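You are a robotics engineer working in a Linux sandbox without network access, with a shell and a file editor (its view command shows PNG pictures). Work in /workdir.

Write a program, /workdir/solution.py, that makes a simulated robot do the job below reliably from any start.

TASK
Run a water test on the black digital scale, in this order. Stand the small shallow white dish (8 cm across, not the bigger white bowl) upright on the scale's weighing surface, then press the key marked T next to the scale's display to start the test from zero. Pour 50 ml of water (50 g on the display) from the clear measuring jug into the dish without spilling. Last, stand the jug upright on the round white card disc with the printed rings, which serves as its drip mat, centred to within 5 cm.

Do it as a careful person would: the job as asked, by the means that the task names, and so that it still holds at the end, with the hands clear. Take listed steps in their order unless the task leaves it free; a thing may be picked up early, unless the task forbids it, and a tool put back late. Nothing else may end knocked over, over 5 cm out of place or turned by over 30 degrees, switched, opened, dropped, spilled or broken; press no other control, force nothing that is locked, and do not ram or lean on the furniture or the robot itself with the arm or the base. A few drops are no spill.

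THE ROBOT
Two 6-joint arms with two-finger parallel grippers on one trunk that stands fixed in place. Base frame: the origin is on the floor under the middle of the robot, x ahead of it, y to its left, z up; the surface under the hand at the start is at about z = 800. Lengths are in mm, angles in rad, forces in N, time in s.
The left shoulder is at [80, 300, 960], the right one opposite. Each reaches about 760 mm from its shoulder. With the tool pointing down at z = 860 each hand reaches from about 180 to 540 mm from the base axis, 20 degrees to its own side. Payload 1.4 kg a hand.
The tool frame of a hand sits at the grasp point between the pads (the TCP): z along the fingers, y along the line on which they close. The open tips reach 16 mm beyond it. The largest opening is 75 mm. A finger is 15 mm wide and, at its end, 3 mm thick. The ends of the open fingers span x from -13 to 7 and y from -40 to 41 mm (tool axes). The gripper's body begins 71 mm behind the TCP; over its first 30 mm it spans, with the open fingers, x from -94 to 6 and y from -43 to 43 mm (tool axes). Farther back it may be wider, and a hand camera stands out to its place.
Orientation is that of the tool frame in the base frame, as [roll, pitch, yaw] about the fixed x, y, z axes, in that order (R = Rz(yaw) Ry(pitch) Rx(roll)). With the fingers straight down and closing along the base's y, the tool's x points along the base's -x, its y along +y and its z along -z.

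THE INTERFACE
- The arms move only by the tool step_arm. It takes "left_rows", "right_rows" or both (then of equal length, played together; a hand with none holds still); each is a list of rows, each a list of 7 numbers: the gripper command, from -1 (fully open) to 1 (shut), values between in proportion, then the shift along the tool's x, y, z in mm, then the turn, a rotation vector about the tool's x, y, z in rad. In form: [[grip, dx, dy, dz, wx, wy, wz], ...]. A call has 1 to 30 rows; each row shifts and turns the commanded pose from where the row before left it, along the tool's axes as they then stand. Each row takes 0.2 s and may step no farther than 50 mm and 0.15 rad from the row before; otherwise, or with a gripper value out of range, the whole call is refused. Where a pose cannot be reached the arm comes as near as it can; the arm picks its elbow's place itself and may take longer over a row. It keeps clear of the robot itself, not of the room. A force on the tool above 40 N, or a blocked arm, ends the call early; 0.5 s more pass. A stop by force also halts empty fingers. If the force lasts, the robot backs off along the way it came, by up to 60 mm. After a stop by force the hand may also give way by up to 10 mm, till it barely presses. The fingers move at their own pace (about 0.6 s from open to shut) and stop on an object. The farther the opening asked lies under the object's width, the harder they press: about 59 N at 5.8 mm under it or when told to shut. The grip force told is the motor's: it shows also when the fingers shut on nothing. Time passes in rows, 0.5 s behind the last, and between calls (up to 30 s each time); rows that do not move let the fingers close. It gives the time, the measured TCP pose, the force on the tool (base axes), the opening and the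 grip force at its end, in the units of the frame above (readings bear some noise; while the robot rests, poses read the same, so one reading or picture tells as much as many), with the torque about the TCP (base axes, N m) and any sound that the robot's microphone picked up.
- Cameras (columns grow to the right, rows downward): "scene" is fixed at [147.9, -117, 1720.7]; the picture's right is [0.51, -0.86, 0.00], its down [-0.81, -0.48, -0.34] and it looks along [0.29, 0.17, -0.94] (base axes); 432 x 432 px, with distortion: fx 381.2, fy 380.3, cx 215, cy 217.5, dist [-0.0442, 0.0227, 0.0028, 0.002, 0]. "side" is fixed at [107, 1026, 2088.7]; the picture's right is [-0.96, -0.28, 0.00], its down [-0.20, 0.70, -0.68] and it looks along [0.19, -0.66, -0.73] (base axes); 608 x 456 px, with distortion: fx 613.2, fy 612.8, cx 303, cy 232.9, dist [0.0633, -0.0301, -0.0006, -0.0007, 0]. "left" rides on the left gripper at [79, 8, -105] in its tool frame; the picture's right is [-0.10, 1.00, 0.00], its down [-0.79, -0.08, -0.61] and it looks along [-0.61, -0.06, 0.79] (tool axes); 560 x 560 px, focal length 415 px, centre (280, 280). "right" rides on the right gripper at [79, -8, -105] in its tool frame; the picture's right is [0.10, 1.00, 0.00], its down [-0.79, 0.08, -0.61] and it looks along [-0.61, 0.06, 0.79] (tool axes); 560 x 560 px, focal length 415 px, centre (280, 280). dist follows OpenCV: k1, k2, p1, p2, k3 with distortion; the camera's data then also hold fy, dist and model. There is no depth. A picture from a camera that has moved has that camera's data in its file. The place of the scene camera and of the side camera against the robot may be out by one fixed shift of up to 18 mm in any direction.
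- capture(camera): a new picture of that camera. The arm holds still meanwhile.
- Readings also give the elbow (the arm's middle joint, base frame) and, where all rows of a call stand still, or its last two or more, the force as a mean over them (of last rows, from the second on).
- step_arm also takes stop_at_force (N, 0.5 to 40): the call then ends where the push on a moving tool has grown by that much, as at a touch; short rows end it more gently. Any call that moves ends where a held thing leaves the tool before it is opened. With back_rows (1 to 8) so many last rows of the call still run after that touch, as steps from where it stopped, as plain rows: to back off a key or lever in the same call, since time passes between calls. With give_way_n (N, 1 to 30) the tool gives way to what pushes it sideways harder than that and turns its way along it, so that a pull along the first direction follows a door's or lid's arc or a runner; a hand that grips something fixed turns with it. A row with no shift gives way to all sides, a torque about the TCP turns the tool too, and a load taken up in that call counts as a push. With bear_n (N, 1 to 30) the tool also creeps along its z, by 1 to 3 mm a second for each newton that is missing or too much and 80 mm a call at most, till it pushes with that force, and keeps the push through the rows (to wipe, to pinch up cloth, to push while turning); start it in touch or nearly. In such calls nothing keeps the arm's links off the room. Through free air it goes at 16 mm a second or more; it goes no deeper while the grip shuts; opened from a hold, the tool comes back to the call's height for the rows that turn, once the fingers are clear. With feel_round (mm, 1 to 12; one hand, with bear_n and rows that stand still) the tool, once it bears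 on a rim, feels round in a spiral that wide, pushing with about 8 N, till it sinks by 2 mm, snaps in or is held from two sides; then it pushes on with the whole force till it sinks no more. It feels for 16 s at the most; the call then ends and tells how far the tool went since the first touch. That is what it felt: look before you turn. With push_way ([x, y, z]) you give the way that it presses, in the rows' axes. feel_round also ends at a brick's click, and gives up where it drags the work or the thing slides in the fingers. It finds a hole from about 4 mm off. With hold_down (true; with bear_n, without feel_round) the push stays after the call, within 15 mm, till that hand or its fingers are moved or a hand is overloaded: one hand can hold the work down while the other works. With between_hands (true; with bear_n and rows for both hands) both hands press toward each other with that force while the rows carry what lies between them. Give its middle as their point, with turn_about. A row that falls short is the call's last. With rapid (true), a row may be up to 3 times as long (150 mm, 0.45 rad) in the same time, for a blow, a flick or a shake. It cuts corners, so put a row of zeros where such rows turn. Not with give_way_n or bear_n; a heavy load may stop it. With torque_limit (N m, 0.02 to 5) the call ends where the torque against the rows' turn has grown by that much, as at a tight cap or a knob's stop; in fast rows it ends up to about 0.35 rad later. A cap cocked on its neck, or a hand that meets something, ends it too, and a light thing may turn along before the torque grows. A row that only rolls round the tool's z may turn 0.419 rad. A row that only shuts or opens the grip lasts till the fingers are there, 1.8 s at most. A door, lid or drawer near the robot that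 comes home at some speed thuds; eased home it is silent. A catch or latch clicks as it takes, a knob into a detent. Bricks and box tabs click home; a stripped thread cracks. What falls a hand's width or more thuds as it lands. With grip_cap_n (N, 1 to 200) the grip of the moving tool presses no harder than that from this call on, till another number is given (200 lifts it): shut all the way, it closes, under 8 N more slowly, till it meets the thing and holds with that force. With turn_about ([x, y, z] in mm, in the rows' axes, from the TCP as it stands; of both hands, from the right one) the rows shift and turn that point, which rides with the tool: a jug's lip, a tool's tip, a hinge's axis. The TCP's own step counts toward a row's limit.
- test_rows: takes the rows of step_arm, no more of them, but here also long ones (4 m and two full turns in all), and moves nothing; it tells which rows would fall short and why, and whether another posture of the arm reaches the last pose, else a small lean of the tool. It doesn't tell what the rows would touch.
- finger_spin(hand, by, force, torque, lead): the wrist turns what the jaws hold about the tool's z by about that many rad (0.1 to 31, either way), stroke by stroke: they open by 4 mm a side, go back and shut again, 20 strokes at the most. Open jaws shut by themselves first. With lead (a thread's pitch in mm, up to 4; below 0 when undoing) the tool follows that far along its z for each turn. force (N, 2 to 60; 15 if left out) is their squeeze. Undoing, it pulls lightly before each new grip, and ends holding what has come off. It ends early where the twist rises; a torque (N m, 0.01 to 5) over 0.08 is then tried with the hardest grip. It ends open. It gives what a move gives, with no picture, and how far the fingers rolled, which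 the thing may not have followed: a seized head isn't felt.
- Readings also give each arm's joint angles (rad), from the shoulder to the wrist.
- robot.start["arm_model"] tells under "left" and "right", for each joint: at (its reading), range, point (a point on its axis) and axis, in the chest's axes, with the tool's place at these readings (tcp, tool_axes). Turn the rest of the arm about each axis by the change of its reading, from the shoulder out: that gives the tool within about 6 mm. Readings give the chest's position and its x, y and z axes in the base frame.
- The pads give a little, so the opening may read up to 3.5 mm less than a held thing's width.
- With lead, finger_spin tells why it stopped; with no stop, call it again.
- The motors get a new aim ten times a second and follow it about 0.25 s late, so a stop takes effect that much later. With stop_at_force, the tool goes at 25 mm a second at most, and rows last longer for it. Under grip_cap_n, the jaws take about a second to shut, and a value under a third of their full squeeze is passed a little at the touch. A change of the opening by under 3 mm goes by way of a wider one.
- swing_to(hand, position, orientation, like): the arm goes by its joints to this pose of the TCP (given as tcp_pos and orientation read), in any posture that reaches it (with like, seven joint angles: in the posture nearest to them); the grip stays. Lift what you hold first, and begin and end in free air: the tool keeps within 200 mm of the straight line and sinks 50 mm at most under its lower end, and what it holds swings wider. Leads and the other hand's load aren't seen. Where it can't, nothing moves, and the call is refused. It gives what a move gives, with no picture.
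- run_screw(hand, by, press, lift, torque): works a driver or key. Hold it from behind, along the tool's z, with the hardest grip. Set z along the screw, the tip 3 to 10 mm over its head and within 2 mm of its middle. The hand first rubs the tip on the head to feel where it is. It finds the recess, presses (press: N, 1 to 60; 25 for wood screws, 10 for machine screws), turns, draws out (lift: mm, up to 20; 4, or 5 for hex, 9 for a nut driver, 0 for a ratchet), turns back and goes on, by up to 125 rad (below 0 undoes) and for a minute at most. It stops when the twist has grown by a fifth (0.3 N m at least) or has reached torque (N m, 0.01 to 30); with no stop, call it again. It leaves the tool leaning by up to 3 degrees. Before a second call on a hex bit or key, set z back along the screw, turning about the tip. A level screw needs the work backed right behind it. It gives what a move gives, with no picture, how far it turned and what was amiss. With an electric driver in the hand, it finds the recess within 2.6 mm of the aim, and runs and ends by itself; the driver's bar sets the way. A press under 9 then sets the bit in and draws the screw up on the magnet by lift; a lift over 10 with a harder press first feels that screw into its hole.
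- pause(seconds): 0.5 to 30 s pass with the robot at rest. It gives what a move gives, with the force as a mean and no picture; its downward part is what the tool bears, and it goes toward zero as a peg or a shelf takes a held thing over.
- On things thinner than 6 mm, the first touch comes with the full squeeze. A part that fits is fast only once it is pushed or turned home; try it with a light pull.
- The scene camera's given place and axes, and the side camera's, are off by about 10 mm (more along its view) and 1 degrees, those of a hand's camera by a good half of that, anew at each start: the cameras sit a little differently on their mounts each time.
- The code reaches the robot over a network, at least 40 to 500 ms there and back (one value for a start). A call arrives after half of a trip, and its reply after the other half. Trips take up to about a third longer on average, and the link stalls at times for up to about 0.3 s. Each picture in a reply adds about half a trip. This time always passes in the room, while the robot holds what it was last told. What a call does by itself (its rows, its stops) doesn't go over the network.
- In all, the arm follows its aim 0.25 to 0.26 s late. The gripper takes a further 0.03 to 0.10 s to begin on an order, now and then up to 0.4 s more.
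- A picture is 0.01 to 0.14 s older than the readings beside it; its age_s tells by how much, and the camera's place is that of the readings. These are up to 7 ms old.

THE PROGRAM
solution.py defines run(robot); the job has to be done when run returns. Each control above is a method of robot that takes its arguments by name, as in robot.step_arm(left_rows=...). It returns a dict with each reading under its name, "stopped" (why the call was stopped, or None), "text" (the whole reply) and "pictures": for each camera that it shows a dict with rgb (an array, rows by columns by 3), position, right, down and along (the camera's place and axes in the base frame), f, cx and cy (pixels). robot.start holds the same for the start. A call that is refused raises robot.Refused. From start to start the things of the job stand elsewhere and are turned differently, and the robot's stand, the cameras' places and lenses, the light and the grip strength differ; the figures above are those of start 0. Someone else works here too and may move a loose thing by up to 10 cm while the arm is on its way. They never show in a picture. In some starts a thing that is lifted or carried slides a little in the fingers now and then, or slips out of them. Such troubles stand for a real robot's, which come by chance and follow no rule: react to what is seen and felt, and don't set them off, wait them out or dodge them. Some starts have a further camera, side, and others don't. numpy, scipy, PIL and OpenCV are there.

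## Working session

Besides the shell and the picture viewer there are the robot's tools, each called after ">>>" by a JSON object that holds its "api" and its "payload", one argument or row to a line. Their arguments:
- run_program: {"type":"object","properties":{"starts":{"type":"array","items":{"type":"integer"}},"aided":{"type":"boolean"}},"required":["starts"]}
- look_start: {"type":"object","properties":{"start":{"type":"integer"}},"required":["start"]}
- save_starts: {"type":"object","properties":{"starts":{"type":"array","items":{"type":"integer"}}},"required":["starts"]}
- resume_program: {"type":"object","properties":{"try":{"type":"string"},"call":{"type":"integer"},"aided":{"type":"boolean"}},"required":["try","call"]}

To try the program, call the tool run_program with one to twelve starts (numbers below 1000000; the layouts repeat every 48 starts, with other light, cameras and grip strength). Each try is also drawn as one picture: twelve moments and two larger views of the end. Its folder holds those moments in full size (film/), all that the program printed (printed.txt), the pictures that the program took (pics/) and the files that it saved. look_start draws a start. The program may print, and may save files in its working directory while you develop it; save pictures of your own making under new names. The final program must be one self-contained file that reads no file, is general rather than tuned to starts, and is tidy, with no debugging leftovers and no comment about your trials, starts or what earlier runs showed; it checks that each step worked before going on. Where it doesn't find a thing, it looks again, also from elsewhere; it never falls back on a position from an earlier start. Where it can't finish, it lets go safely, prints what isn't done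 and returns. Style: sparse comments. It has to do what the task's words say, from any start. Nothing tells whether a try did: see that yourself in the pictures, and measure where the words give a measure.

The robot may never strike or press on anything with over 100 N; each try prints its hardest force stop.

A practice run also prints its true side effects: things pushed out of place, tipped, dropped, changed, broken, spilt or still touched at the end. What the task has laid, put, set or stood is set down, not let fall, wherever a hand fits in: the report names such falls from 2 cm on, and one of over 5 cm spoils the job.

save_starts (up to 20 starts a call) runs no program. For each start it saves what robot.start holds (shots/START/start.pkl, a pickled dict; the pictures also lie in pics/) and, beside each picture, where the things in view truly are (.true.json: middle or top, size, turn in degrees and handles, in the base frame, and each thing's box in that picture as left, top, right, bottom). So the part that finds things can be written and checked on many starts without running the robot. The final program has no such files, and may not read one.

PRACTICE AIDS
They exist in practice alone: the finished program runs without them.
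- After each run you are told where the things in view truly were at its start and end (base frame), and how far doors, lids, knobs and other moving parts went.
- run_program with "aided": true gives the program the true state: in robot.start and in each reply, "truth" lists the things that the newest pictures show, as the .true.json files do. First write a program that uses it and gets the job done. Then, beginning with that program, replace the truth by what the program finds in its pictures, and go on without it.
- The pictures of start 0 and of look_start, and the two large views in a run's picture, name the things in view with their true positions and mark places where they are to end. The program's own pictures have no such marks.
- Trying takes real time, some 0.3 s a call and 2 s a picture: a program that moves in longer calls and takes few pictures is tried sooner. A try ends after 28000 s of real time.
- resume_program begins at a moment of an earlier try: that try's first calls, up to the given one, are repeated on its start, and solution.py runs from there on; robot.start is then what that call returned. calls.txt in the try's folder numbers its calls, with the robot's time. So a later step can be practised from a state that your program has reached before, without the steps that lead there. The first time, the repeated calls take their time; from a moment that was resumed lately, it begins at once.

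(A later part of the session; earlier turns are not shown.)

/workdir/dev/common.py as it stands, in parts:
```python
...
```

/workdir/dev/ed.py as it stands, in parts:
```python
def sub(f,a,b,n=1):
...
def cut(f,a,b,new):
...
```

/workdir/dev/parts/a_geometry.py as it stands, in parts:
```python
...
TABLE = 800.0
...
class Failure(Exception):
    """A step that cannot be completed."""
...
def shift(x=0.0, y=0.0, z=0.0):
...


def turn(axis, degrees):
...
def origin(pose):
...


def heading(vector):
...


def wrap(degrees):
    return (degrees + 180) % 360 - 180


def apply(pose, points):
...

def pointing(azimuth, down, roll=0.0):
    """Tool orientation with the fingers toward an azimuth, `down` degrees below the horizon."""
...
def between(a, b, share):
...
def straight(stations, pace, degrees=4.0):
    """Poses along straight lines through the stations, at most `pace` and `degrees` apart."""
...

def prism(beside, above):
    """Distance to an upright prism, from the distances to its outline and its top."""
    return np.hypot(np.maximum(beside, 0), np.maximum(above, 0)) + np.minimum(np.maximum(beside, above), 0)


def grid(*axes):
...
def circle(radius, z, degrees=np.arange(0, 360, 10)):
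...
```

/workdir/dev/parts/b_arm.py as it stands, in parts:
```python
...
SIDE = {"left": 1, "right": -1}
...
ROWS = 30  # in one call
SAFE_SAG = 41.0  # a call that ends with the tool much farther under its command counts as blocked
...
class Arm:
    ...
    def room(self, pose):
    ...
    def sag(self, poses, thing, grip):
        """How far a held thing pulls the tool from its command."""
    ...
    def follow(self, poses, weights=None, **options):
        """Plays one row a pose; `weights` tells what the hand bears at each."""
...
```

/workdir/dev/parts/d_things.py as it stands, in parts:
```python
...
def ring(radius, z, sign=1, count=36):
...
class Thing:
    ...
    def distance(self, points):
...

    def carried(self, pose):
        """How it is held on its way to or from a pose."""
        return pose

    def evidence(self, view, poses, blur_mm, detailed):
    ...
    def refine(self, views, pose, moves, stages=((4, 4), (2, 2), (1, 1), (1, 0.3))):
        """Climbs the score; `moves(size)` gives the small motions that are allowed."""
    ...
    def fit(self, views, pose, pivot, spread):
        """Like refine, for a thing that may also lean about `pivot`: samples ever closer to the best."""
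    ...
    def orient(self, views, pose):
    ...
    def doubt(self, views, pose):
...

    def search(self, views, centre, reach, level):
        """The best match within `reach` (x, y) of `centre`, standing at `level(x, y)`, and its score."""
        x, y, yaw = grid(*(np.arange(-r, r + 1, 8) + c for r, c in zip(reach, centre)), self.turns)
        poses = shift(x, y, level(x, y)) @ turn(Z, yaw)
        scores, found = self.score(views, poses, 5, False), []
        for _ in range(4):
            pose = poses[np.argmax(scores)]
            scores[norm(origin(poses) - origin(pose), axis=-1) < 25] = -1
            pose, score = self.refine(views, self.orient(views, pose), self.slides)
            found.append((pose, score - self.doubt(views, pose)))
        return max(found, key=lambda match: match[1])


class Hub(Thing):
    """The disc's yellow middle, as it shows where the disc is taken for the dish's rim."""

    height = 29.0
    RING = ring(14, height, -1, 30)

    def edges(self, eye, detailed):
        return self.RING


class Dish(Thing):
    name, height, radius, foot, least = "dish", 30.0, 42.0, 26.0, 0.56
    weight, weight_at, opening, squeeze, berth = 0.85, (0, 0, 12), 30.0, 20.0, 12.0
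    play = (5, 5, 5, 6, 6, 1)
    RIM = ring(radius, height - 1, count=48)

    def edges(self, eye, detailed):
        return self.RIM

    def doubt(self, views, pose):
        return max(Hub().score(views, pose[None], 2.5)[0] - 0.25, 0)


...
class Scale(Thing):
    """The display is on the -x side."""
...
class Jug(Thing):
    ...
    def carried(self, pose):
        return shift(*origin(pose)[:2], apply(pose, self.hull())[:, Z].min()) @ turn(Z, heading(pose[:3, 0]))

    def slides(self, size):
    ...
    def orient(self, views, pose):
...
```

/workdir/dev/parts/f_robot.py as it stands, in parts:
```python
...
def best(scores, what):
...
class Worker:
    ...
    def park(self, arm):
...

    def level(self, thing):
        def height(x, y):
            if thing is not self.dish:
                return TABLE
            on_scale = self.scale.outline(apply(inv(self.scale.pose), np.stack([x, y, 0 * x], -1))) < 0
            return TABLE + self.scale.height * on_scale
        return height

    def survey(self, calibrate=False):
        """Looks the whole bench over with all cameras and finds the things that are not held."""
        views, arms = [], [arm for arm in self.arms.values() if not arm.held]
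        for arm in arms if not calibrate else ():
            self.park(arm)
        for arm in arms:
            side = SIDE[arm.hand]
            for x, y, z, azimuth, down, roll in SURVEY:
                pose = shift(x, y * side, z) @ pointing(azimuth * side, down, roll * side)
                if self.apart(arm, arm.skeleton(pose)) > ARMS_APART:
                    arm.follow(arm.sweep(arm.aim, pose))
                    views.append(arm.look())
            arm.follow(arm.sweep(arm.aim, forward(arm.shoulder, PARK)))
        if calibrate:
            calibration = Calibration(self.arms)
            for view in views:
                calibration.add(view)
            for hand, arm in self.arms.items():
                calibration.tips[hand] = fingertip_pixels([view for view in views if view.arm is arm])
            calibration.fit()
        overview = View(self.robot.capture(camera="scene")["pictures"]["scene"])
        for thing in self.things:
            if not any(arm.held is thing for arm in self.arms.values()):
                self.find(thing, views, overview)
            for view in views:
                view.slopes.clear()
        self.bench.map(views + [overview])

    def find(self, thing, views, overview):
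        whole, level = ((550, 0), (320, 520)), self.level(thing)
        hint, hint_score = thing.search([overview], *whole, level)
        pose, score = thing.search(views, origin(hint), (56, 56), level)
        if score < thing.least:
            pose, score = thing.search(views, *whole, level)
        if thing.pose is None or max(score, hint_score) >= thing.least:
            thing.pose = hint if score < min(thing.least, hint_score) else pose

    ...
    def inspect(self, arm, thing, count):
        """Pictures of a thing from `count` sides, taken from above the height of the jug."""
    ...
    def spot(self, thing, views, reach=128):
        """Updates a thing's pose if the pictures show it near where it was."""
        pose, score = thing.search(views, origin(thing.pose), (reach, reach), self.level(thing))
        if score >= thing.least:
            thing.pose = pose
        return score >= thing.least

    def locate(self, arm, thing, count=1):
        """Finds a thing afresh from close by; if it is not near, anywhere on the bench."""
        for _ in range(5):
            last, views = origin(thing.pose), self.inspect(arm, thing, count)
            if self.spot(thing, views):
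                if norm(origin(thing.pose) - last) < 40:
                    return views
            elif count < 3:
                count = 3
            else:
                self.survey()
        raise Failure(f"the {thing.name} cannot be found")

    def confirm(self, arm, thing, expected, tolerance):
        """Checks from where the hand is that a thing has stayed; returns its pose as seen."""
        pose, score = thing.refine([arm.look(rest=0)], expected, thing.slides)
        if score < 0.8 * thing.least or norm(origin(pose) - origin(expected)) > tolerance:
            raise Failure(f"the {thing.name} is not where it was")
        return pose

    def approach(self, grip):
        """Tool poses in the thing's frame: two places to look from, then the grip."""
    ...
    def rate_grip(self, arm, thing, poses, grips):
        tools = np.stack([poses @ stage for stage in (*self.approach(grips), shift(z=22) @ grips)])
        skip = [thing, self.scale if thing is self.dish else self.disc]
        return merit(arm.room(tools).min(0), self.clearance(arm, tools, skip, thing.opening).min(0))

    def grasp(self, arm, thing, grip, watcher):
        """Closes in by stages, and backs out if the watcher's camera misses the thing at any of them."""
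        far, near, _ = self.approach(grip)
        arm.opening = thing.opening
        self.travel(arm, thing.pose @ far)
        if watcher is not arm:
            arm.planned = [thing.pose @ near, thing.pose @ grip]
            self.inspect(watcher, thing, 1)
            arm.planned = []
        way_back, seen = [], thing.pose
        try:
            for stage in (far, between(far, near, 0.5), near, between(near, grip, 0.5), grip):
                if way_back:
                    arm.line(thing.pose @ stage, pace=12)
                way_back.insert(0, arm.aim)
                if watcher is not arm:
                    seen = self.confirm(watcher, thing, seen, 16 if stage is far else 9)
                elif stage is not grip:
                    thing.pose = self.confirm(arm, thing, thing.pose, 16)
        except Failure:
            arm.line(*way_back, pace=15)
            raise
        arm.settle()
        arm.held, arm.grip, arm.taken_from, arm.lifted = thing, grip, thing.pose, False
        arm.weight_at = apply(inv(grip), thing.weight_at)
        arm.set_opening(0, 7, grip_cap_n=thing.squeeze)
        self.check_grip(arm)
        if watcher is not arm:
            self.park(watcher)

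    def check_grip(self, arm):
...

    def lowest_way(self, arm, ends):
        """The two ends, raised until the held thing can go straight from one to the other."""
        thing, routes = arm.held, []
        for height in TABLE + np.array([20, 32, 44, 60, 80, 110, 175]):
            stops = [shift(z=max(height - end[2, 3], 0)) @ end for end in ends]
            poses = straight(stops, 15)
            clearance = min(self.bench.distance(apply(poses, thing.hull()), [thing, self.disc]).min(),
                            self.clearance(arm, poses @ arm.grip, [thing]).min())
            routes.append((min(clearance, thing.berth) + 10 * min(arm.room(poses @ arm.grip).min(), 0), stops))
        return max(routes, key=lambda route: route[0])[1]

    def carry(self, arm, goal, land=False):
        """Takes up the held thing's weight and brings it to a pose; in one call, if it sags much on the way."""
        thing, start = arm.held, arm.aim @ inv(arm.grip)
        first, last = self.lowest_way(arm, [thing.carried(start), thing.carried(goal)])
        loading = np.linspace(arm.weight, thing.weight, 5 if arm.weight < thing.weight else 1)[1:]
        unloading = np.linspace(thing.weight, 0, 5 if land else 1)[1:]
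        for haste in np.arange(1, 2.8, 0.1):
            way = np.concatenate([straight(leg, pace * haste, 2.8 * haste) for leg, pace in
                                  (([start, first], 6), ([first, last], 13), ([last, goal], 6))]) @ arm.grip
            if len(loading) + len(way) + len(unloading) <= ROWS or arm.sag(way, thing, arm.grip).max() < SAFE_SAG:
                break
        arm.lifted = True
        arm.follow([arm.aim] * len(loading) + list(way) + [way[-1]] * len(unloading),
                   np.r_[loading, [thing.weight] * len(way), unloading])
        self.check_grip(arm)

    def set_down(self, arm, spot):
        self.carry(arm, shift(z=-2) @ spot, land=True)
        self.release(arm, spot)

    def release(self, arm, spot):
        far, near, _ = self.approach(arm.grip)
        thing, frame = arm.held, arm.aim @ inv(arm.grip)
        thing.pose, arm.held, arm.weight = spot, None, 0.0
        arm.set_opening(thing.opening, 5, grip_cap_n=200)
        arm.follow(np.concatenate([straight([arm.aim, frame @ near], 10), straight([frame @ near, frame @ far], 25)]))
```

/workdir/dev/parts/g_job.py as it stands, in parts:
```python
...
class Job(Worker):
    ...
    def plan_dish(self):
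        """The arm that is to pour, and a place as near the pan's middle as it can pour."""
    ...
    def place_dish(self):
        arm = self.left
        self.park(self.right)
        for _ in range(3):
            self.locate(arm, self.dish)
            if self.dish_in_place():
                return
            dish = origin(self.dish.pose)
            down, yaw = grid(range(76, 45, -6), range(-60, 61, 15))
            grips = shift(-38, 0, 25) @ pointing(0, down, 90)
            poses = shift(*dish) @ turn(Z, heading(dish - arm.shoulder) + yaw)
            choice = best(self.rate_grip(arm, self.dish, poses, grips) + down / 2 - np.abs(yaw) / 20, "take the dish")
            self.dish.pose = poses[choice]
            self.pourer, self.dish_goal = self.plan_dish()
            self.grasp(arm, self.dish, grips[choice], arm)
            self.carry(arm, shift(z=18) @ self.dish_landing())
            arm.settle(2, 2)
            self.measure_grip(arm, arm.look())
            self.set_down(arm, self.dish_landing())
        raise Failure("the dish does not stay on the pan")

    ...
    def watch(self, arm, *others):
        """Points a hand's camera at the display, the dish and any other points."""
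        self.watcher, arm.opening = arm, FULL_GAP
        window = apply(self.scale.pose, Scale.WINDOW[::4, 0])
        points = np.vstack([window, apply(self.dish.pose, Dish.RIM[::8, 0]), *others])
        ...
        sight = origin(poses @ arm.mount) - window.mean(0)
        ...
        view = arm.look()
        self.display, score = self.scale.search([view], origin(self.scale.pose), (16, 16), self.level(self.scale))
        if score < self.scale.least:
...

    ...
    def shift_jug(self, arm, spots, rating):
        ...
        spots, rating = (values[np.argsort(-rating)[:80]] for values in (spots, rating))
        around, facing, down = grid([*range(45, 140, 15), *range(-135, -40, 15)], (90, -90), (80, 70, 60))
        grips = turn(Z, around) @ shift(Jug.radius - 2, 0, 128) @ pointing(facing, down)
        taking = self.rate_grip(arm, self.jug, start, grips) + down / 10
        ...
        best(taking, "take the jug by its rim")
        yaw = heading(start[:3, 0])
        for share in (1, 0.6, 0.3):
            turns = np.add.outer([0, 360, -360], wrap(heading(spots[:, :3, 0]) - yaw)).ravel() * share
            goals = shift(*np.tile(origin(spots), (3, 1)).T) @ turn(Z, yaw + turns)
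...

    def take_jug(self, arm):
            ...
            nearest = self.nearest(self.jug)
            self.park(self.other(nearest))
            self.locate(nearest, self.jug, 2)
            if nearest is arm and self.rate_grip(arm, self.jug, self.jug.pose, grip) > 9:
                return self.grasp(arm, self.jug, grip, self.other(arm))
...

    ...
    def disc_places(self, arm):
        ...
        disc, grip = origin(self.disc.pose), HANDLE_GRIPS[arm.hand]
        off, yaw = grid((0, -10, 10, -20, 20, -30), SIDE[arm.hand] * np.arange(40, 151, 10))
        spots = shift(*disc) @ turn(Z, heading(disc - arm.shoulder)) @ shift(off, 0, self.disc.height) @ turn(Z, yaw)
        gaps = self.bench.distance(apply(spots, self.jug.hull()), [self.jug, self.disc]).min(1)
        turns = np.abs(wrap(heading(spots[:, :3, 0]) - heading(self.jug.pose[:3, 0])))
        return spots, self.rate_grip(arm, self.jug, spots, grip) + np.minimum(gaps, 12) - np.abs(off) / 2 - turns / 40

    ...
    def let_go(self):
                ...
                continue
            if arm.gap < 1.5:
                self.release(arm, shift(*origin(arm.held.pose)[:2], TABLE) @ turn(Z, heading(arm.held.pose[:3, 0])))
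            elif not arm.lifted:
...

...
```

```bash
cd /workdir/dev; cat wrap.py stub.py brief.py mock.py ed.py; ls ../runs | tail -30
```

```text
"development wrapper: logs what the program sees against the truth"
import sys,pickle,time,os,traceback,numpy as np,sol,sv
from sol import *
np.set_printoptions(suppress=True,precision=1,linewidth=200)
NAMES={'dish':'dip dish','disc':'braiding disc','jug':'measuring jug','scale':'kitchen scale pan'}
class S: pass
s=S()
def log(*a): print(f'{s.clock:6.1f} #{s.n}','  '*len(s.stack),*a,file=s.f,flush=True)
class Proxy:
    def __init__(p,r): p.r=r;p.start=r.start;p.Refused=r.Refused;p.take(r.start)
    def take(p,r):
        for t in r.get('truth') or []:
            o=s.T.get(t['name'])
            if o and 'centre' in t and t['name'] in NAMES.values() and s.job and not any(a.held and NAMES[a.held.name]==t['name'] for a in s.job.arms.values()) and norm(np.subtract(t['centre'],o['centre']))>2.5: log('MOVED',t['name'],o['centre'],o['yaw'],'->',t['centre'],t['yaw'],t['tilt'])
            s.T[t['name']]=t
        s.clock=r.get('clock',s.clock)
    def __getattr__(p,n):
        def f(**k):
            r=getattr(p.r,n)(**k);s.n+=1;p.take(r)
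            for a in s.job.arms.values() if s.job else ():
                if n=='step_arm' and a.hand+'_rows' in k and a.held is s.job.jug and a.grip[2,2]>-.5 and a.lifted:
                    import blk;blk.S=SHOULDER[a.hand];a.reply=r;f=blk.feat(a.sent,a.reading(),r[a.hand+'_force']);s.lags.append((round(f['lag']),round(f['m']),s.n))
            if r['stopped']: log('STOPPED',r['stopped'])
            for l in r['text'].split('\n'):
                if any(w in l for w in('reach','heard','short')): log('TEXT',l[:160])
            return r
        return f
def true(t):
    if NAMES[t.name] in s.T: return sv.truepose(s.T,t.name)
def e(t,P):
    T=s.T.get(NAMES[t.name])
    if not T: return f'{origin(P)} {heading(P[:3,0]):.0f}'
    if t.name=='scale': return f'err {sv.err(P,true(t))}'
    c=apply(P,{'jug':(14.7,0,72.5),'dish':(0,0,15),'disc':(0,0,1)}[t.name])
    return f"err {c-T['centre']} tilt {np.degrees(np.arccos(min(P[2,2],1))):.0f}/{T['tilt']}"+(f" yaw {wrap(heading(P[:3,0])-T['yaw']):.0f}" if t.name=='jug' else '')
def hook(cls,name,after=None,quiet=False):
    f=getattr(cls,name)
    def g(self,*a,**k):
        if not quiet: log(name,*[getattr(x,'name',None) or getattr(x,'hand','') for x in a])
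        if name in('dose','pour','stand_jug','tare','place_dish'): snapshot()
        if name==STOP_AT: s.job.right.follow=s.job.left.follow=lambda *a,**k:None;raise SystemExit
        s.stack.append(name)
        try: r=f(self,*a,**k)
        except Failure as x:
            if not getattr(x,'seen',0): x.seen=1;log('FAIL',x)
            raise
        finally: s.stack.pop()
        if after: after(self,r,*a)
        return r
    setattr(cls,name,g)
def state(tag,arm):
    t=arm.held
    log(tag,'off',origin(arm.pose)-origin(arm.aim),np.degrees(rotvec(arm.pose@inv(arm.aim))),'gap',arm.gap,f'lag {norm(origin(arm.sent)-origin(arm.reading())):.0f}',*(('held',e(t,arm.pose@inv(arm.grip)),s.T.get(NAMES[t.name],{}).get('foot_top_z','')) if t else ()))
def matched(tag):
    def f(t,r,*a):
        if 'search' not in s.stack and 'weigh' not in s.stack: log(tag,t.name,f'{r[1]:.2f}',e(t,r[0]))
    return f
def looked(arm,v,*a):
    s.views.append(dict(n=s.n,hand=arm.hand,camera=v.camera,joints=v.joints,gap=arm.gap,stack=list(s.stack),T=dict(s.T),tool=arm.pose,grip=arm.grip,poses={t.name:t.pose for t in s.job.things},right=s.job.right.pose,rgrip=s.job.right.grip))
def snapshot():
    import copy
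    j=s.job;keep=[(o,o.robot) for o in (j,j.left,j.right)];views=[(a,a.view) for a in j.arms.values()]
    for o,_ in keep: o.robot=None
    for a,v in views: a.view=copy.copy(v or j.left.view);a.view.slopes={};a.view.rgb=None
    pickle.dump(j,open(f'snap{s.n}.pkl','wb'))
    for o,r in keep: o.robot=r
    for a,v in views: a.view=v
def restore(robot,path):
    begin();j=s.job=pickle.load(open(path,'rb'));p=Proxy(robot);j.robot=j.left.robot=j.right.robot=p
    return j
def begin(): s.f=open('log.txt','w');s.clock=0;s.n=0;s.stack=[];s.T={};s.job=None;s.views=[];s.lags=[]
def end():
    import resource;log('END','lag',sorted(s.lags)[-2:],'m',sorted(s.lags,key=lambda l:l[1])[-2:],'rss',resource.getrusage(0).ru_maxrss//1000);pickle.dump(s.views,open('views.pkl','wb'))
STOP_AT=None
class Done(BaseException): pass
def install():
    for n in('prepare','place_dish','tare','pour','stand_jug','take_jug','shift_jug','locate','watch','dose','survey','set_down','review'): hook(Job,n)
    hook(Job,'grasp',lambda j,r,arm,*a:state('grasped',arm))
    hook(Job,'carry',lambda j,r,arm,*a:state('carried',arm),True)
    hook(Job,'measure_grip',lambda j,r,arm,*a:state('measured',arm),True)
    hook(Job,'release',lambda j,r,arm,spot:log('released',[e(t,spot) for t in j.things if t.pose is spot]),True)
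    hook(Job,'confirm',None,True)
    hook(Arm,'settle',lambda arm,*a:state('settled',arm),True)
    hook(Arm,'set_opening',lambda arm,r,*a:state(f'opening {a[0]}',arm),True)
    hook(Arm,'look',looked,True)
    hook(Disc,'glimpse',lambda t,r,*a:log('glimpse',f'{r[1]:.2f}',e(t,r[0])),True)
    for n in('search','refine','fit'): hook(Thing,n,matched(n),True)
    hook(Calibration,'fit',lambda c,r:(log(f'cal {r:.2f}',c.values),pickle.dump(c.values,open('cal.pkl','wb'))),True)
    def weighed(j,r,*_):
        a=j.pourer;log('g',r,*((f'aim {np.degrees(np.arccos((a.aim@inv(a.grip))[2,2])):.2f} at {np.degrees(np.arccos(min(1,(a.pose@inv(a.grip))[2,2]))):.2f}',e(a.held,a.pose@inv(a.grip))) if a.held else ()))
    hook(Job,'weigh',weighed,True)
    init=Job.__init__
    def init2(j,r): init(j,r);s.job=j
    Job.__init__=init2
install()
def run(robot):
    begin()
    try: sol.run(Proxy(robot))
    except SystemExit: pass
    except BaseException: log('CRASH',traceback.format_exc());print('CRASH')
    finally: end()
import sys; sys.path.insert(0,'/workdir/dev')
from wrap import run
"brief.py run : a few lines a try"
import sys,re,glob,numpy as np
for r in sys.argv[1:]:
    for d in sorted(glob.glob(f'/workdir/runs/{r}*')):
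        try: L=[re.sub(r'\[ +','[',re.sub(r' +',' ',l.strip())) for l in open(d+'/log.txt')]
        except Exception: print('==',d,'no log');continue
        print('==',d.split('/')[-1]);S={};G=[];E={}
        for l in L:
            w=l.split()
            if len(w)<3: continue
            if w[2] in('FAIL','STOPPED','CRASH','END') or w[2]=='TEXT' and 'click' not in l or w[2]=='survey' and float(w[0])>60: print('  ',l[:150])
            if w[2] in('search','fit'): S.setdefault(w[2][0]+w[3],[]).append(float(w[4]))
            if w[2]=='g' and len(w)>7: G.append((w[3],w[7][:4]))
            m=re.search(r'err \[([^\]]*)\]',l)
            if m and (w[2] in('grasped','carried','measured','released') or w[2]=='search' and float(w[0])>105):
                e=np.array(m[1].split(),float)[:3];k=w[2][:4]+(w[3][:2] if w[2]=='search' else '');E[k]=max(E.get(k,(0,'')),(round(np.linalg.norm(e)),w[1]))
        on=[i for i,g in enumerate(G) if g[0]!='0']
        print('   min',' '.join(f'{k}:{min(v):.2f}' for k,v in S.items()),'| err',' '.join(f'{k}:{v[0]}{v[1]}' for k,v in E.items()),'| onset',G[on[0]] if on else None,G[-1:])
"ideal robot + perfect vision: checks planning on all layouts"
import sys,time,traceback,numpy as np,sol,sv
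from sol import *
from common import truth,load
np.set_printoptions(suppress=True,precision=1,linewidth=170)
class Mock:
    class Refused(Exception): pass
    def __init__(s,n,moves={}):
        s.start=load(n);s.r=dict(s.start);s.T=truth(n);s.job=None;s.t=0;s.worst={};s.calls=0;s.pics=0;s.tag=''
        s.P={k:sv.truepose(s.T,k) for k in('dish','disc','scale','jug')}
        for k,d in moves.items(): s.P[k]=shift(*d)@s.P[k]
        s.cmd={}
        for h in SIDE:
            P=shift(*s.r[h+'_tcp_pos']);P[:3,:3]=Rotation.from_euler('xyz',s.r[h+'_orientation']).as_matrix();s.cmd[h]=P
        s.grams=0;s.shifts=0;s.rec=[]
    def note(s,k,v):
        if v<s.worst.get(k,(1e9,))[0]: s.worst[k]=(round(float(v)),s.tag)
    def step_arm(s,left_rows=None,right_rows=None,**kw):
        h='left' if left_rows else 'right';arm=s.job.arms[h];ps=[];s.calls+=1
        for r in left_rows or right_rows:
            assert norm(r[1:4])<=50 and norm(r[4:])<=.15
            s.cmd[h]=s.cmd[h]@twist(np.r_[r[1:4],np.degrees(r[4:])]);s.t+=.2
            k=int(np.argmin([norm(c-s.cmd[h]) for c,p in s.rec]));ps.append(s.rec[k][1])
        s.t+=.9;ps=np.array(ps);s.note('room',arm.room(ps).min());s.note('aim',arm.room(arm.aim))
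        if arm.held: s.note('lag',-norm(origin(s.cmd[h])-origin(ps[-1])))
        if arm.held is s.job.jug and len(ps)>1: s.note('v',-norm(np.diff(origin(ps),axis=0),axis=1).max());s.note('z',-apply(ps@inv(arm.grip),s.job.jug.hull())[...,2].min(1).max()+800)
        c,rad=arm.spheres(ps);s.note('table',(c[...,2]-800-rad).min())
        s.note('arms',s.job.apart(arm,arm.skeleton(ps)).min())
        for n,t in s.T.items():
            if n in('spray bottle','bead bowl','gift box lid','steel bench block'):
                l=apply(inv(shift(*t['centre'][:2],800)@turn(Z,t['yaw'])),c)
                o=norm(l[...,:2],axis=-1)-60 if n=='bead bowl' else prism(*np.moveaxis(np.abs(l[...,:2])-np.array(t['size'][:2])/2,-1,0))
                s.note('clutter',(prism(o,c[...,2]-t['foot_top_z'][1])-rad).min())
                if arm.held:
                    hp=apply(ps@inv(arm.grip),arm.held.hull());l=apply(inv(shift(*t['centre'][:2],800)@turn(Z,t['yaw'])),hp)
                    o=norm(l[...,:2],axis=-1)-60 if n=='bead bowl' else prism(*np.moveaxis(np.abs(l[...,:2])-np.array(t['size'][:2])/2,-1,0))
                    s.note('heldclut',prism(o,hp[...,2]-t['foot_top_z'][1]).min())
        for t in s.job.things:
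            if t.pose is None: continue
            if arm.held is t:
                s.P[t.name]=arm.aim@inv(arm.grip)
                for u in s.job.things:
                    if u is not t and u.name!='disc' and t.name=='jug': s.note('jug',u.distance(apply(ps@inv(arm.grip),t.hull())).min())
            elif s.tag not in('grasp','release','tare') and t.name!='disc': s.note('things',(t.distance(c)-rad).min())
        P=ps[-1];s.r=dict(s.r);s.r.update({h+'_tcp_pos':P[:3,3],h+'_orientation':Rotation.from_matrix(P[:3,:3]).as_euler('xyz'),h+'_finger_gap':max(arm.opening,10 if arm.held else 0),'stopped':None,'clock':s.t,'text':'click'})
        if s.tag=='dose': s.grams+=10
        return s.r
    def capture(s,camera):
        s.pics+=1;return {'pictures':{camera:s.start['pictures'][camera]}}
sol.FLEX*=0;sol.FRICTION*=0;sol.BACKLASH*=0
_c=Arm.command
def command(a,p,w):
    c=_c(a,p,w);M.rec=M.rec[-150:]+[(c,p)];return c
Arm.command=command
M=None
def tagged(name):
    f=getattr(Job,name)
    def g(self,*a,**k):
        old=M.tag;M.tag=name;M.shifts+=name=='shift_jug'
        try: return f(self,*a,**k)
        finally: M.tag=old
    setattr(Job,name,g)
for n in('prepare','travel','travel_to_best','grasp','release','tare','pour','carry','set_down','dose','shift_jug'): tagged(n)
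def standing(t):
    P=M.P[t.name];return shift(*P[:2,3],818 if t.name=='dish' and P[2,3]>812 else 800)@turn(Z,heading(P[:3,0]))
Thing.search=lambda t,*a:(standing(t),.9)
Thing.refine=lambda t,v,p,*a:(p,.9)
Thing.fit=lambda t,v,p,*a:(p,.9)
Scale.read=lambda *a:min(M.grams,50)
Calibration.add=Calibration.fit=lambda *a:0;sol.fingertip_pixels=lambda v:0
def fakebare(view,pts):
    b=pts[...,0]>M.T['kitchen scale pan']['top'][0]-340
    for n,t in M.T.items():
        if 'size' in t and 'centre' in t and n not in('measuring jug','dip dish','braiding disc'): b&=norm(pts[...,:2]-t['centre'][:2],axis=-1)>max(t['size'][:2])/2
    return b&(pts[...,0]<M.T['kitchen scale pan']['top'][0]+200)
sol.bare_wood=fakebare
init=Job.__init__
def init2(self,r): init(self,r);r.job=self
Job.__init__=init2
def go(n,moves={}):
    global M
    M=Mock(n,moves);t=time.time()
    import io,contextlib;o=io.StringIO()
    try:
        with contextlib.redirect_stdout(o): run(M)
    except Exception: traceback.print_exc()
    print(n,o.getvalue().replace('the display shows 50 g\n','').strip()[:150].replace('\n','|'),M.job.pourer and M.job.pourer.hand[0],'sh',M.shifts,'t',round(M.t),'cpu',round(time.time()-t),'dish',(M.P['dish'][:2,3]-M.T['kitchen scale pan']['top'][:2]).round(),'off',round(norm((M.P['jug']-M.P['disc'])[:2,3])),' '.join(f'{k}:{v[0]}{v[1][:3]}' for k,v in M.worst.items()))
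if __name__=='__main__':
    for n in map(int,sys.argv[1:]): go(n)
def sub(f,a,b,n=1):
    f='/workdir/dev/parts/'+f;s=open(f).read();assert a in s,(f,a);open(f,'w').write(s.replace(a,b,n))
def cut(f,a,b,new):
    f='/workdir/dev/parts/'+f;s=open(f).read();i=s.index(a);j=s.index(b,i) if b else len(s);open(f,'w').write(s[:i]+new+s[j:])
023_start4
023_start5
024_start13
024_start23
024_start27
024_start33
024_start39
024_start40
025_start13
026_start13
027_start13
028_start13
029_start13
030_start13
031_start13
032_start13
033_start13
034_start13
035_start13
036_start13
037_start39
038_start102
038_start106
039_start13
039_start15
039_start23
040_start19
040_start22
040_start39
040_start7
```

```bash
cd /workdir/dev; cat rv.py; ls ../runs/040_start22 | head -30; grep -l "not in the hand\|left the" ../runs/*/log.txt; grep -h "STOPPED" ../runs/*/log.txt | sed 's/^ *[0-9.]* #[0-9]* *//' | cut -c1-100 | sort | uniq -c
```

```text
"views of a logged run"
import pickle,glob,cv2,numpy as np,sol,sv,sys
from common import save,montage
class A: pass
def load(run):
    V=pickle.load(open(f'/workdir/runs/{run}/views.pkl','rb'))
    fs=[f for f in sorted(glob.glob(f'/workdir/runs/{run}/pics/*.png'),key=lambda f:int(f.split('/')[-1].split('_')[0])) if ('left' in f or 'right' in f) and '/000_' not in f]
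    fs=fs[-len(V):]
    for d,f in zip(V,fs): d['file']=f
    return {d['n']:d for d in V}
def view(d):
    C=d['camera'];p=dict(rgb=cv2.imread(d['file'])[...,::-1],f=415.2,cx=280.,cy=280.,position=C[:3,3],right=C[:3,0],down=C[:3,1],along=C[:3,2])
    v=sol.View(p);v.free=sol.finger_mask(np.linalg.inv(d['tool'])@C,d['gap'],v.lens,v.free.shape);return v
TH={'dish':sol.Dish(),'disc':sol.Disc(),'scale':sol.Scale(),'jug':sol.Jug()}
def true(d,n):
    if n in('dish','jug'):
        t=d['T']['dip dish' if n=='dish' else 'measuring jug']
        if n=='dish': return sol.shift(*t['centre'][:2],t['centre'][2]-15)
        return sol.shift(*t['centre'])@sol.turn(2,t['yaw'])@sol.turn(1,-t['tilt'])@sol.shift(-14.7,0,-72.5)
    return sv.truepose(d['T'],n)
if __name__=='__main__':
    # rv.py cols size thing run:n,n,n ...
    ims=[];L=[]
    for a in sys.argv[4:]:
        run,ns=a.split(':');V=load(run)
        for n in ns.split(','):
            d=V[int(n)];v=view(d);im=v.rgb.astype(np.uint8).copy()
            if sys.argv[3] in TH: im=sv.draw(v,TH[sys.argv[3]],true(d,sys.argv[3]))
            k=int(sys.argv[2]);ims.append(cv2.resize(im,(k,k),interpolation=cv2.INTER_AREA));L.append(run[9:]+':'+n)
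    save('m.png',montage(ims,int(sys.argv[1]),L))
cal.pkl
calls.txt
film
film.png
log.txt
pics
printed.txt
snap103.pkl
snap1068.pkl
snap1294.pkl
snap1520.pkl
snap162.pkl
snap1746.pkl
snap390.pkl
snap50.pkl
snap60.pkl
snap616.pkl
snap842.pkl
snap89.pkl
solution.py
views.pkl
../runs/009_start0/log.txt
../runs/024_start13/log.txt
../runs/033_start13/log.txt
../runs/035_start13/log.txt
../runs/040_start22/log.txt
      1 STOPPED stopped (right hand): the held thing left the tool; the commanded pose is now the measured o
    171 STOPPED stopped in row 1 (right hand): the arm was blocked; the commanded pose is now the measured o
      1 STOPPED stopped in row 1 (right hand): the force on the tool passed its limit at 40 N (the readings 
      1 STOPPED stopped in row 1 (right hand): the held thing left the tool; the commanded pose is now the m
      1 STOPPED stopped in row 11 (right hand): the force on the tool passed its limit at 41 N (the readings
      1 STOPPED stopped in row 12 (left hand): the held thing left the tool; the commanded pose is now the m
      1 STOPPED stopped in row 14 (right hand): the arm was blocked; the commanded pose is now the measured 
      1 STOPPED stopped in row 15 (right hand): the arm was blocked; the commanded pose is now the measured 
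      1 STOPPED stopped in row 17 (left hand): the held thing left the tool; the commanded pose is now the m
      1 STOPPED stopped in row 19 (left hand): the held thing left the tool; the commanded pose is now the m
     44 STOPPED stopped in row 2 (right hand): the arm was blocked; the commanded pose is now the measured o
      1 STOPPED stopped in row 27 (right hand): the arm was blocked; the commanded pose is now the measured 
      1 STOPPED stopped in row 28 (right hand): the arm was blocked; the commanded pose is now the measured 
     22 STOPPED stopped in row 3 (right hand): the arm was blocked; the commanded pose is now the measured o
     70 STOPPED stopped in row 4 (right hand): the arm was blocked; the commanded pose is now the measured o
      1 STOPPED stopped in row 5 (right hand): the arm was blocked; the commanded pose is now the measured o
      3 STOPPED stopped in row 6 (right hand): the arm was blocked; the commanded pose is now the measured o
      6 STOPPED stopped in row 7 (right hand): the arm was blocked; the commanded pose is now the measured o
      1 STOPPED stopped in row 9 (right hand): the arm was blocked; the commanded pose is now the measured o
```

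```bash
cd /workdir/runs; for r in 009_start0 024_start13 033_start13 035_start13; do echo == $r; grep -B4 -A8 "left the tool" $r/log.txt | sed 's/  */ /g' | cut -c1-150 | head -28; done
```

```text
== 009_start0
57.0 t 151.8 err [ -0.4 -21.6 -26.6 12.8 -1.6 0.3] dq [-3. -1.8 7.5 -5.4 -3.9 12.9] q [ 32. 41. 86. -33. 42. -55.] gap 9.6 59.0
 pred [641. -87. 915.] -95 44.1 true ([651.0, -87.0, 913.0], -90.0, 42, [799.0, 1027.0], {})
58.0 t 156.1 err [ -0.6 -23.6 -28.6 13.8 -1.7 0.3] dq [-3.2 -2. 8.2 -5.8 -4.2 13.9] q [ 33. 41. 85. -33. 42. -56.] gap 9.6 59.0
 pred [641. -87. 915.] -95 44.1 true ([651.0, -87.0, 913.0], -90.0, 42, [799.0, 1027.0], {})
STOP stopped in row 4 (right hand): the held thing left the tool; the commanded pose is now the measured one
== 024_start13
 104.3 #61 refine dish 0.77 err [ 2.1 -0.1 0. ] tilt 0/0
 107.9 #65 settled off [-0.2 0.4 -0.6] [-0.1 0.1 0. ] gap 30.2
 111.3 #66 opening 0 off [-1.5 0.7 -1.2] [0. 0.4 0.3] gap 10.9 held err [ 1.5 0.8 -2.5] tilt 0/2 [799.0, 833.0]
 113.3 #67 grasped off [-1.5 0.6 -1.3] [0.2 0.3 0.3] gap 10.9 held err [ 1.6 -0.2 -2.5] tilt 0/2 [799.0, 833.0]
 117.5 #68 STOPPED stopped in row 19 (left hand): the held thing left the tool; the commanded pose is now the measured one
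 117.5 #68 FAIL the left arm was stopped: stopped in row 19 (left hand): the held thing left the tool; the commanded pose is now the measured one
 119.2 #69 opening 30.0 off [-1. 0.7 -0.3] [0.2 0. 0.4] gap 30.0
 121.9 #70 released ['err [ 116.5 -137.9 0. ] tilt 0/0']
 121.9 #70 place_dish
 121.9 #70 locate left dish
 124.9 #73 search dish 0.30 err [ 215.1 -242. 0. ] tilt 0/0
 139.5 #82 search dish 0.85 err [-0.8 -0.9 0. ] tilt 0/0
 153.6 #91 search dish 0.74 err [-1.8 0.4 0. ] tilt 0/0
 153.6 #91 grasp left dish left
--
 161.4 #99 refine dish 0.74 err [ 0.4 -0.2 0. ] tilt 0/0
 166.9 #104 settled off [ 0.3 -0.1 -1.1] [0.1 0.1 0. ] gap 29.6
 170.1 #105 opening 0 off [ 0.3 0.1 -1.1] [0. 0.1 0. ] gap 11.2 held err [-0.3 0.9 -2.2] tilt 0/2 [799.0, 832.0]
 171.9 #106 grasped off [ 0.2 0.3 -1. ] [ 0. -0. 0.] gap 11.1 held err [-1.3 1.1 -2. ] tilt 0/2 [799.0, 832.0]
 175.1 #107 STOPPED stopped in row 12 (left hand): the held thing left the tool; the commanded pose is now the measured one
 175.1 #107 FAIL the left arm was stopped: stopped in row 12 (left hand): the held thing left the tool; the commanded pose is now the measured one
 176.8 #108 opening 30.0 off [-2. -0.2 -2.7] [0. 0.4 0.2] gap 30.0
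 179.4 #109 released ['err [ 78.5 -121.9 -2. ] tilt 0/5']
 179.4 #109 place_dish
 179.4 #109 locate left dish
 182.3 #112 search dish 0.59 err [-2.2 0.1 -2. ] tilt 0/5
 186.5 #115 search dish 0.50 err [ 1.5 -6.9 -2. ] tilt 0/5
 199.3 #124 search dish 0.62 err [-1.9 0.8 -2. ] tilt 0/5
== 033_start13
 639.4 #201 STOPPED stopped in row 1 (right hand): the arm was blocked; the commanded pose is now the measured one
 641.5 #203 STOPPED stopped in row 1 (right hand): the arm was blocked; the commanded pose is now the measured one
 643.5 #205 STOPPED stopped in row 1 (right hand): the arm was blocked; the commanded pose is now the measured one
 644.4 #206 RES 0.6 rotx 74 10.5 XXXXXXXXXXXX
 646.8 #209 STOPPED stopped in row 1 (right hand): the held thing left the tool; the commanded pose is now the measured one
 646.8 #209 TEXT heard: thud
 656.1 #221 RES 0.6 rapid 64 8.9 X...........
 667.0 #235 RES 0.6 force 4 0.5 ............
 677.9 #249 RES 0.6 both 4 0.5 ............
 691.0 #265 RES 0.9 tiny 11 1.5 ............
 701.9 #279 RES 0.9 zero 7 0.9 ............
 720.1 #293 RES 0.9 tiny+3z 6 1.0 ............
 731.1 #307 RES 0.9 y10 4 0.8 ............
== 035_start13
 714.7 #319 STOPPED stopped in row 1 (right hand): the arm was blocked; the commanded pose is now the measured one
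 717.6 #322 STOPPED stopped in row 1 (right hand): the arm was blocked; the commanded pose is now the measured one
 720.5 #325 STOPPED stopped in row 1 (right hand): the arm was blocked; the commanded pose is now the measured one
 723.3 #328 STOPPED stopped in row 1 (right hand): the arm was blocked; the commanded pose is now the measured one
 724.9 #330 STOPPED stopped (right hand): the held thing left the tool; the commanded pose is now the measured one
 724.9 #330 TEXT heard: thud
 725.7 #331 END
```

```bash
cd /workdir/dev; cp -r parts parts_039; cat > t.py <<'EOF'
from ed import *
# geometry
sub('a_geometry.py','''def prism(beside, above):''','''def bowed(a, b, bow, pace, degrees=4.0):
    """Like straight, but swinging out by `bow` to the left halfway."""
    span = origin(b) - origin(a)
    length = max(norm(span), 1)
    poses = straight([a, b], pace * length / np.hypot(length, 2.3 * bow), degrees)
    swing = bow * np.sin(np.linspace(0, np.pi, len(poses) + 1)[1:])
    return shift(-span[Y] / length * swing, span[X] / length * swing) @ poses


def prism(beside, above):''')
sub('a_geometry.py','''def wrap(degrees):''','''def facing(pose):
    return heading(pose[..., :3, X])


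def tilt_of(pose):
    return np.degrees(np.arccos(np.minimum(pose[..., Z, Z], 1)))


def wrap(degrees):''')
# things
cut('d_things.py','    def search(self, views, centre, reach, level):','class Hub','''    def search(self, views, centre, reach, resting):
        """The best match within `reach` (x, y) of `centre`, and its score."""
        poses = resting(self, *grid(*(np.arange(-r, r + 1, 8) + c for r, c in zip(reach, centre)), self.turns))
        scores, found = self.score(views, poses, 5, False), []
        for _ in range(4):
            pose = poses[np.argmax(scores)]
            scores[norm(origin(poses) - origin(pose), axis=-1) < 25] = -1
            pose, score = self.refine(views, self.orient(views, pose), self.slides)
            if tilt_of(pose) > 1:
                pose = self.fit(views, pose, np.array([0, 0, self.height / 2]), np.array([6, 6, 2, 4, 4, 3]))[0]
                pose, score = self.refine(views, self.orient(views, pose), self.slides)
            found.append((pose, score - self.doubt(views, pose)))
        return max(found, key=lambda match: match[1])


''')
sub('d_things.py','''    def carried(self, pose):
        """How it is held on its way to or from a pose."""
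        return pose
''','''    def bottom(self, pose):
        return apply(pose, self.hull())[:, Z].min()

    def carried(self, pose):
        """How it is held on its way to or from a pose."""
        return pose
''')
sub('d_things.py','''        return shift(*origin(pose)[:2], apply(pose, self.hull())[:, Z].min()) @ turn(Z, heading(pose[:3, 0]))
''','''        """Upright, and drawn back from the scale if the pose is one for pouring."""
        back = 55.0 * (tilt_of(pose) > 27)
        return shift(*origin(pose)[:2], self.bottom(pose) - back / 10) @ turn(Z, facing(pose)) @ shift(back)
''')
sub('d_things.py','play = (5, 5, 5, 6, 6, 1)','play = (2, 5, 5, 6, 2, 1)')
sub('d_things.py','''    RIM = ring(radius, height - 1, count=48)
''','''    RIM = ring(radius, height - 1, count=48)
    WALL = 76  # degrees of slope at the rim
''')
# worker
cut('f_robot.py','    def level(self, thing):','    def survey','''    def resting(self, thing, x, y, yaw):
        """How a thing rests at a place: on the bench, on the scale, or leaning on the scale's edge."""
        place = shift(x, y, TABLE)
        if thing not in (self.dish, self.jug):
            return place @ turn(Z, yaw)
        local = apply(inv(self.scale.pose), origin(place))[..., :2]
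        out = local - np.clip(local, -Scale.HALF, Scale.HALF)
        gap, away = norm(out, axis=-1), turn(Z, facing(self.scale.pose) + heading(out))
        lean = np.degrees(np.arctan2(Scale.height, gap + thing.foot)) * (gap > 0) * (gap < thing.foot - 6)
        leaning = away @ shift(thing.foot) @ turn(Y, lean) @ shift(-thing.foot) @ inv(away)
        return place @ shift(z=Scale.height * (gap == 0)) @ leaning @ turn(Z, yaw)

''')
cut('f_robot.py','        whole, level = ','        if thing.pose is None or','''        whole = (550, 0), (320, 520)
        hint, hint_score = thing.search([overview], *whole, self.resting)
        pose, score = thing.search(views, origin(hint), (56, 56), self.resting)
        if score < thing.least:
            pose, score = thing.search(views, *whole, self.resting)
''')
sub('f_robot.py','(reach, reach), self.level(thing))','(reach, reach), self.resting)')
sub('g_job.py','(16, 16), self.level(self.scale))','(16, 16), self.resting)')
cut('f_robot.py','''        for _ in range(5):
            last, views''','''        raise Failure(f"the {thing.name} cannot be found")''','''        remedies = [lambda: None, self.survey, lambda: None]
        for _ in range(5):
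            last, views = origin(thing.pose), self.inspect(arm, thing, count)
            if self.spot(thing, views):
                if norm(origin(thing.pose) - last) < 40:
                    return views
            elif count < 3:
                count = 3
            elif surveyed:
                break
            else:
                self.survey()
                surveyed = True
''')
sub('f_robot.py','        remedies = [lambda: None, self.survey, lambda: None]\n','        surveyed = False\n')
sub('f_robot.py','if score < 0.8 * thing.least or','if score < thing.least - 0.12 or')
sub('f_robot.py','16 if stage is far else 9)','16 if stage is far else 12)')
sub('f_robot.py','''        skip = [thing, self.scale if thing is self.dish else self.disc]
''','''        skip = [thing, self.disc] + [self.scale] * bool(np.all(poses[..., Z, 3] > TABLE + Scale.height - 2))
''')
cut('f_robot.py','    def lowest_way(self, arm, ends):',None,'''    def lowest_way(self, arm, ends):
        """The raised ends and the bow of a low way for the held thing: clear, and over bare wood if it can be."""
        thing, ways = arm.held, []
        skip = [thing, self.disc]
        for height, bow in grid(TABLE + np.array([20, 32, 44, 60, 80, 110, 175]), range(-120, 121, 30)).T:
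            stops = [shift(z=max(height - thing.bottom(end), 0)) @ end for end in ends]
            poses = bowed(*stops, bow, 15)
            hull, tools = apply(poses, thing.hull()), poses @ arm.grip
            clearance = min(self.bench.distance(hull, skip).min(), self.clearance(arm, tools, [thing]).min())
            below = apply(poses, circle(thing.foot, 0)) * [1, 1, 0] + [0, 0, TABLE]
            uneven = (self.bench.distance(below, skip) < 8) | (below[..., X] < self.bench.front + 25)
            cost = (10 * max(thing.berth - clearance, 0) + 100 * max(1 - arm.room(tools).min(), 0)
                    + 4 * uneven.any(1).sum() + height / 2 + abs(bow) / 12)
            ways.append((cost, *stops, bow))
        return min(ways, key=lambda way: way[0])[1:]

    def carry(self, arm, goal, land=False):
        """Takes up the held thing's weight and brings it to a pose; in one call, if it sags much on the way."""
        thing, start = arm.held, arm.aim @ inv(arm.grip)
        first, last, bow = self.lowest_way(arm, [thing.carried(start), thing.carried(goal)])
        loading = np.linspace(arm.weight, thing.weight, 5 if arm.weight < thing.weight else 1)[1:]
        unloading = np.linspace(thing.weight, 0, 5 if land else 1)[1:]
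        legs = (start, first, 0, 7), (first, last, bow, 13), (last, goal, 0, 7)
        for haste in np.arange(1, 2.8, 0.1):
            way = np.concatenate([bowed(*leg, pace * haste, 2.8 * haste) for *leg, pace in legs]) @ arm.grip
            if len(loading) + len(way) + len(unloading) <= ROWS or arm.sag(way, thing, arm.grip).max() < SAFE_SAG:
                break
        arm.lifted = True
        arm.follow([arm.aim] * len(loading) + list(way) + [way[-1]] * len(unloading),
                   np.r_[loading, [thing.weight] * len(way), unloading])
        self.check_grip(arm)

    def set_down(self, arm, spot):
        self.carry(arm, shift(z=-2) @ spot, land=True)
        self.release(arm)

    def release(self, arm):
        """Opens the hand and backs away. It goes along with a thing that settles from a lean."""
        thing, frame = arm.held, arm.aim @ inv(arm.grip)
        far, near, grip = self.approach(arm.grip)
        thing.pose = self.resting(thing, *origin(frame)[:2], facing(frame))
        settling = origin(thing.pose @ grip) - origin(arm.aim)
        frame = shift(*settling * (0 < settling[Z] < 15)) @ frame
        arm.held, arm.weight, arm.opening = None, 0.0, thing.opening
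        arm.follow([between(arm.aim, frame @ grip, share) for share in (0, 0.3, 0.7, 1, 1)], grip_cap_n=200)
        arm.follow(np.concatenate([straight([arm.aim, frame @ near], 10), straight([frame @ near, frame @ far], 25)]))
''')
# job
cut('g_job.py','            grips = shift(-38, 0, 25)','            self.carry(arm, shift(z=18)','''            grips = shift(-38, 0, 25) @ pointing(0, down, 90)
            poses = self.dish.pose @ turn(Z, heading(dish - arm.shoulder) + yaw - facing(self.dish.pose))
            choice = best(self.rate_grip(arm, self.dish, poses, grips) + down / 2 - np.abs(yaw) / 20, "take the dish")
            self.dish.pose = poses[choice]
            self.pourer, self.dish_goal = self.plan_dish()
            self.grasp(arm, self.dish, grips[choice], arm)
            arm.grip = grips[0]  # the pads turn the dish until its wall lies flat between them
''')
sub('g_job.py','grid(range(76, 45, -6)','grid(range(Dish.WALL, 45, -6)')
sub('g_job.py','''            if nearest is arm and self.rate_grip(arm, self.jug, self.jug.pose, grip) > 9:''','''            if nearest is arm and tilt_of(self.jug.pose) < 5 and self.rate_grip(arm, self.jug, self.jug.pose, grip) > 9:''')
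sub('g_job.py','around, facing, down = grid','around, side, down = grid')
sub('g_job.py','pointing(facing, down)','pointing(side, down)')
sub('g_job.py','yaw = heading(start[:3, 0])','yaw = facing(start)')
sub('g_job.py','wrap(heading(spots[:, :3, 0]) - yaw)','wrap(facing(spots) - yaw)')
sub('g_job.py','wrap(heading(spots[:, :3, 0]) - heading(self.jug.pose[:3, 0]))','wrap(facing(spots) - facing(self.jug.pose))')
sub('g_job.py','grid((0, -10, 10, -20, 20, -30), SIDE','grid((0, -7, 7, -14, 14, -21, 21, -30), SIDE')
sub('g_job.py','''shift(off, 0, self.disc.height) @ turn(Z, yaw)
''','''shift(off, 0, self.disc.height) @ turn(Z, yaw)
''')
sub('g_job.py','- np.abs(off) / 2 - turns / 40','- np.abs(off) / 1.2 - turns / 40')
cut('g_job.py','''            if arm.gap < 1.5:
                self.release(arm, shift''','''            else:
                self.park(self.other''','''            if arm.gap < 1.5 or not arm.lifted:
                self.release(arm)
''')
EOF
python t.py && sh build.sh && grep -n "heading(.*:3, 0\])" parts/*.py; grep -n "level" *.py | grep -v "^good\|^sol" | head; (time python mock.py 0 7 13 22 39) 2>&1 | cut -c1-260
```

```text
t.py:23:cut('d_things.py','    def search(self, views, centre, reach, level):','class Hub','''    def search(self, views, centre, reach, resting):
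t.py:60:cut('f_robot.py','    def level(self, thing):','    def survey','''    def resting(self, thing, x, y, yaw):
t.py:73:cut('f_robot.py','        whole, level = ','        if thing.pose is None or','''        whole = (550, 0), (320, 520)
t.py:79:sub('f_robot.py','(reach, reach), self.level(thing))','(reach, reach), self.resting)')
t.py:80:sub('g_job.py','(16, 16), self.level(self.scale))','(16, 16), self.resting)')
0 done r sh 0 t 310 cpu 6 dish [-0.  0.] off 0 room:4car aim:4 table:4gra arms:173pou clutter:42car things:4car lag:-44car heldclut:9car v:-15car z:-41car jug:14dos
7 done r sh 1 t 362 cpu 7 dish [-13.  -5.] off 0 room:3rel aim:3rel table:4gra arms:186gra clutter:54car things:1car lag:-44car heldclut:17car v:-16car z:-41car jug:14pou
13 done l sh 3 t 507 cpu 11 dish [-1.  0.] off 0 room:2rel aim:2rel table:4gra arms:179gra clutter:52pre things:3car lag:-43car heldclut:91car v:-26car z:-41car jug:11car
22 done l sh 3 t 501 cpu 11 dish [-1.  0.] off 0 room:2rel aim:2rel table:4gra arms:177gra clutter:53pre things:3car lag:-43car heldclut:138car v:-29car z:-41car jug:11car
39 done l sh 4 t 560 cpu 12 dish [-19.  13.] off 14 room:1rel aim:1rel table:4gra arms:173tra clutter:48pre things:2car lag:-44car heldclut:201car v:-22car z:-41car jug:13pou

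real	0m48.460s
user	0m48.140s
sys	0m0.470s
```

```bash
cd /workdir; cp dev/stub.py solution.py
```

```text
(no output)
```

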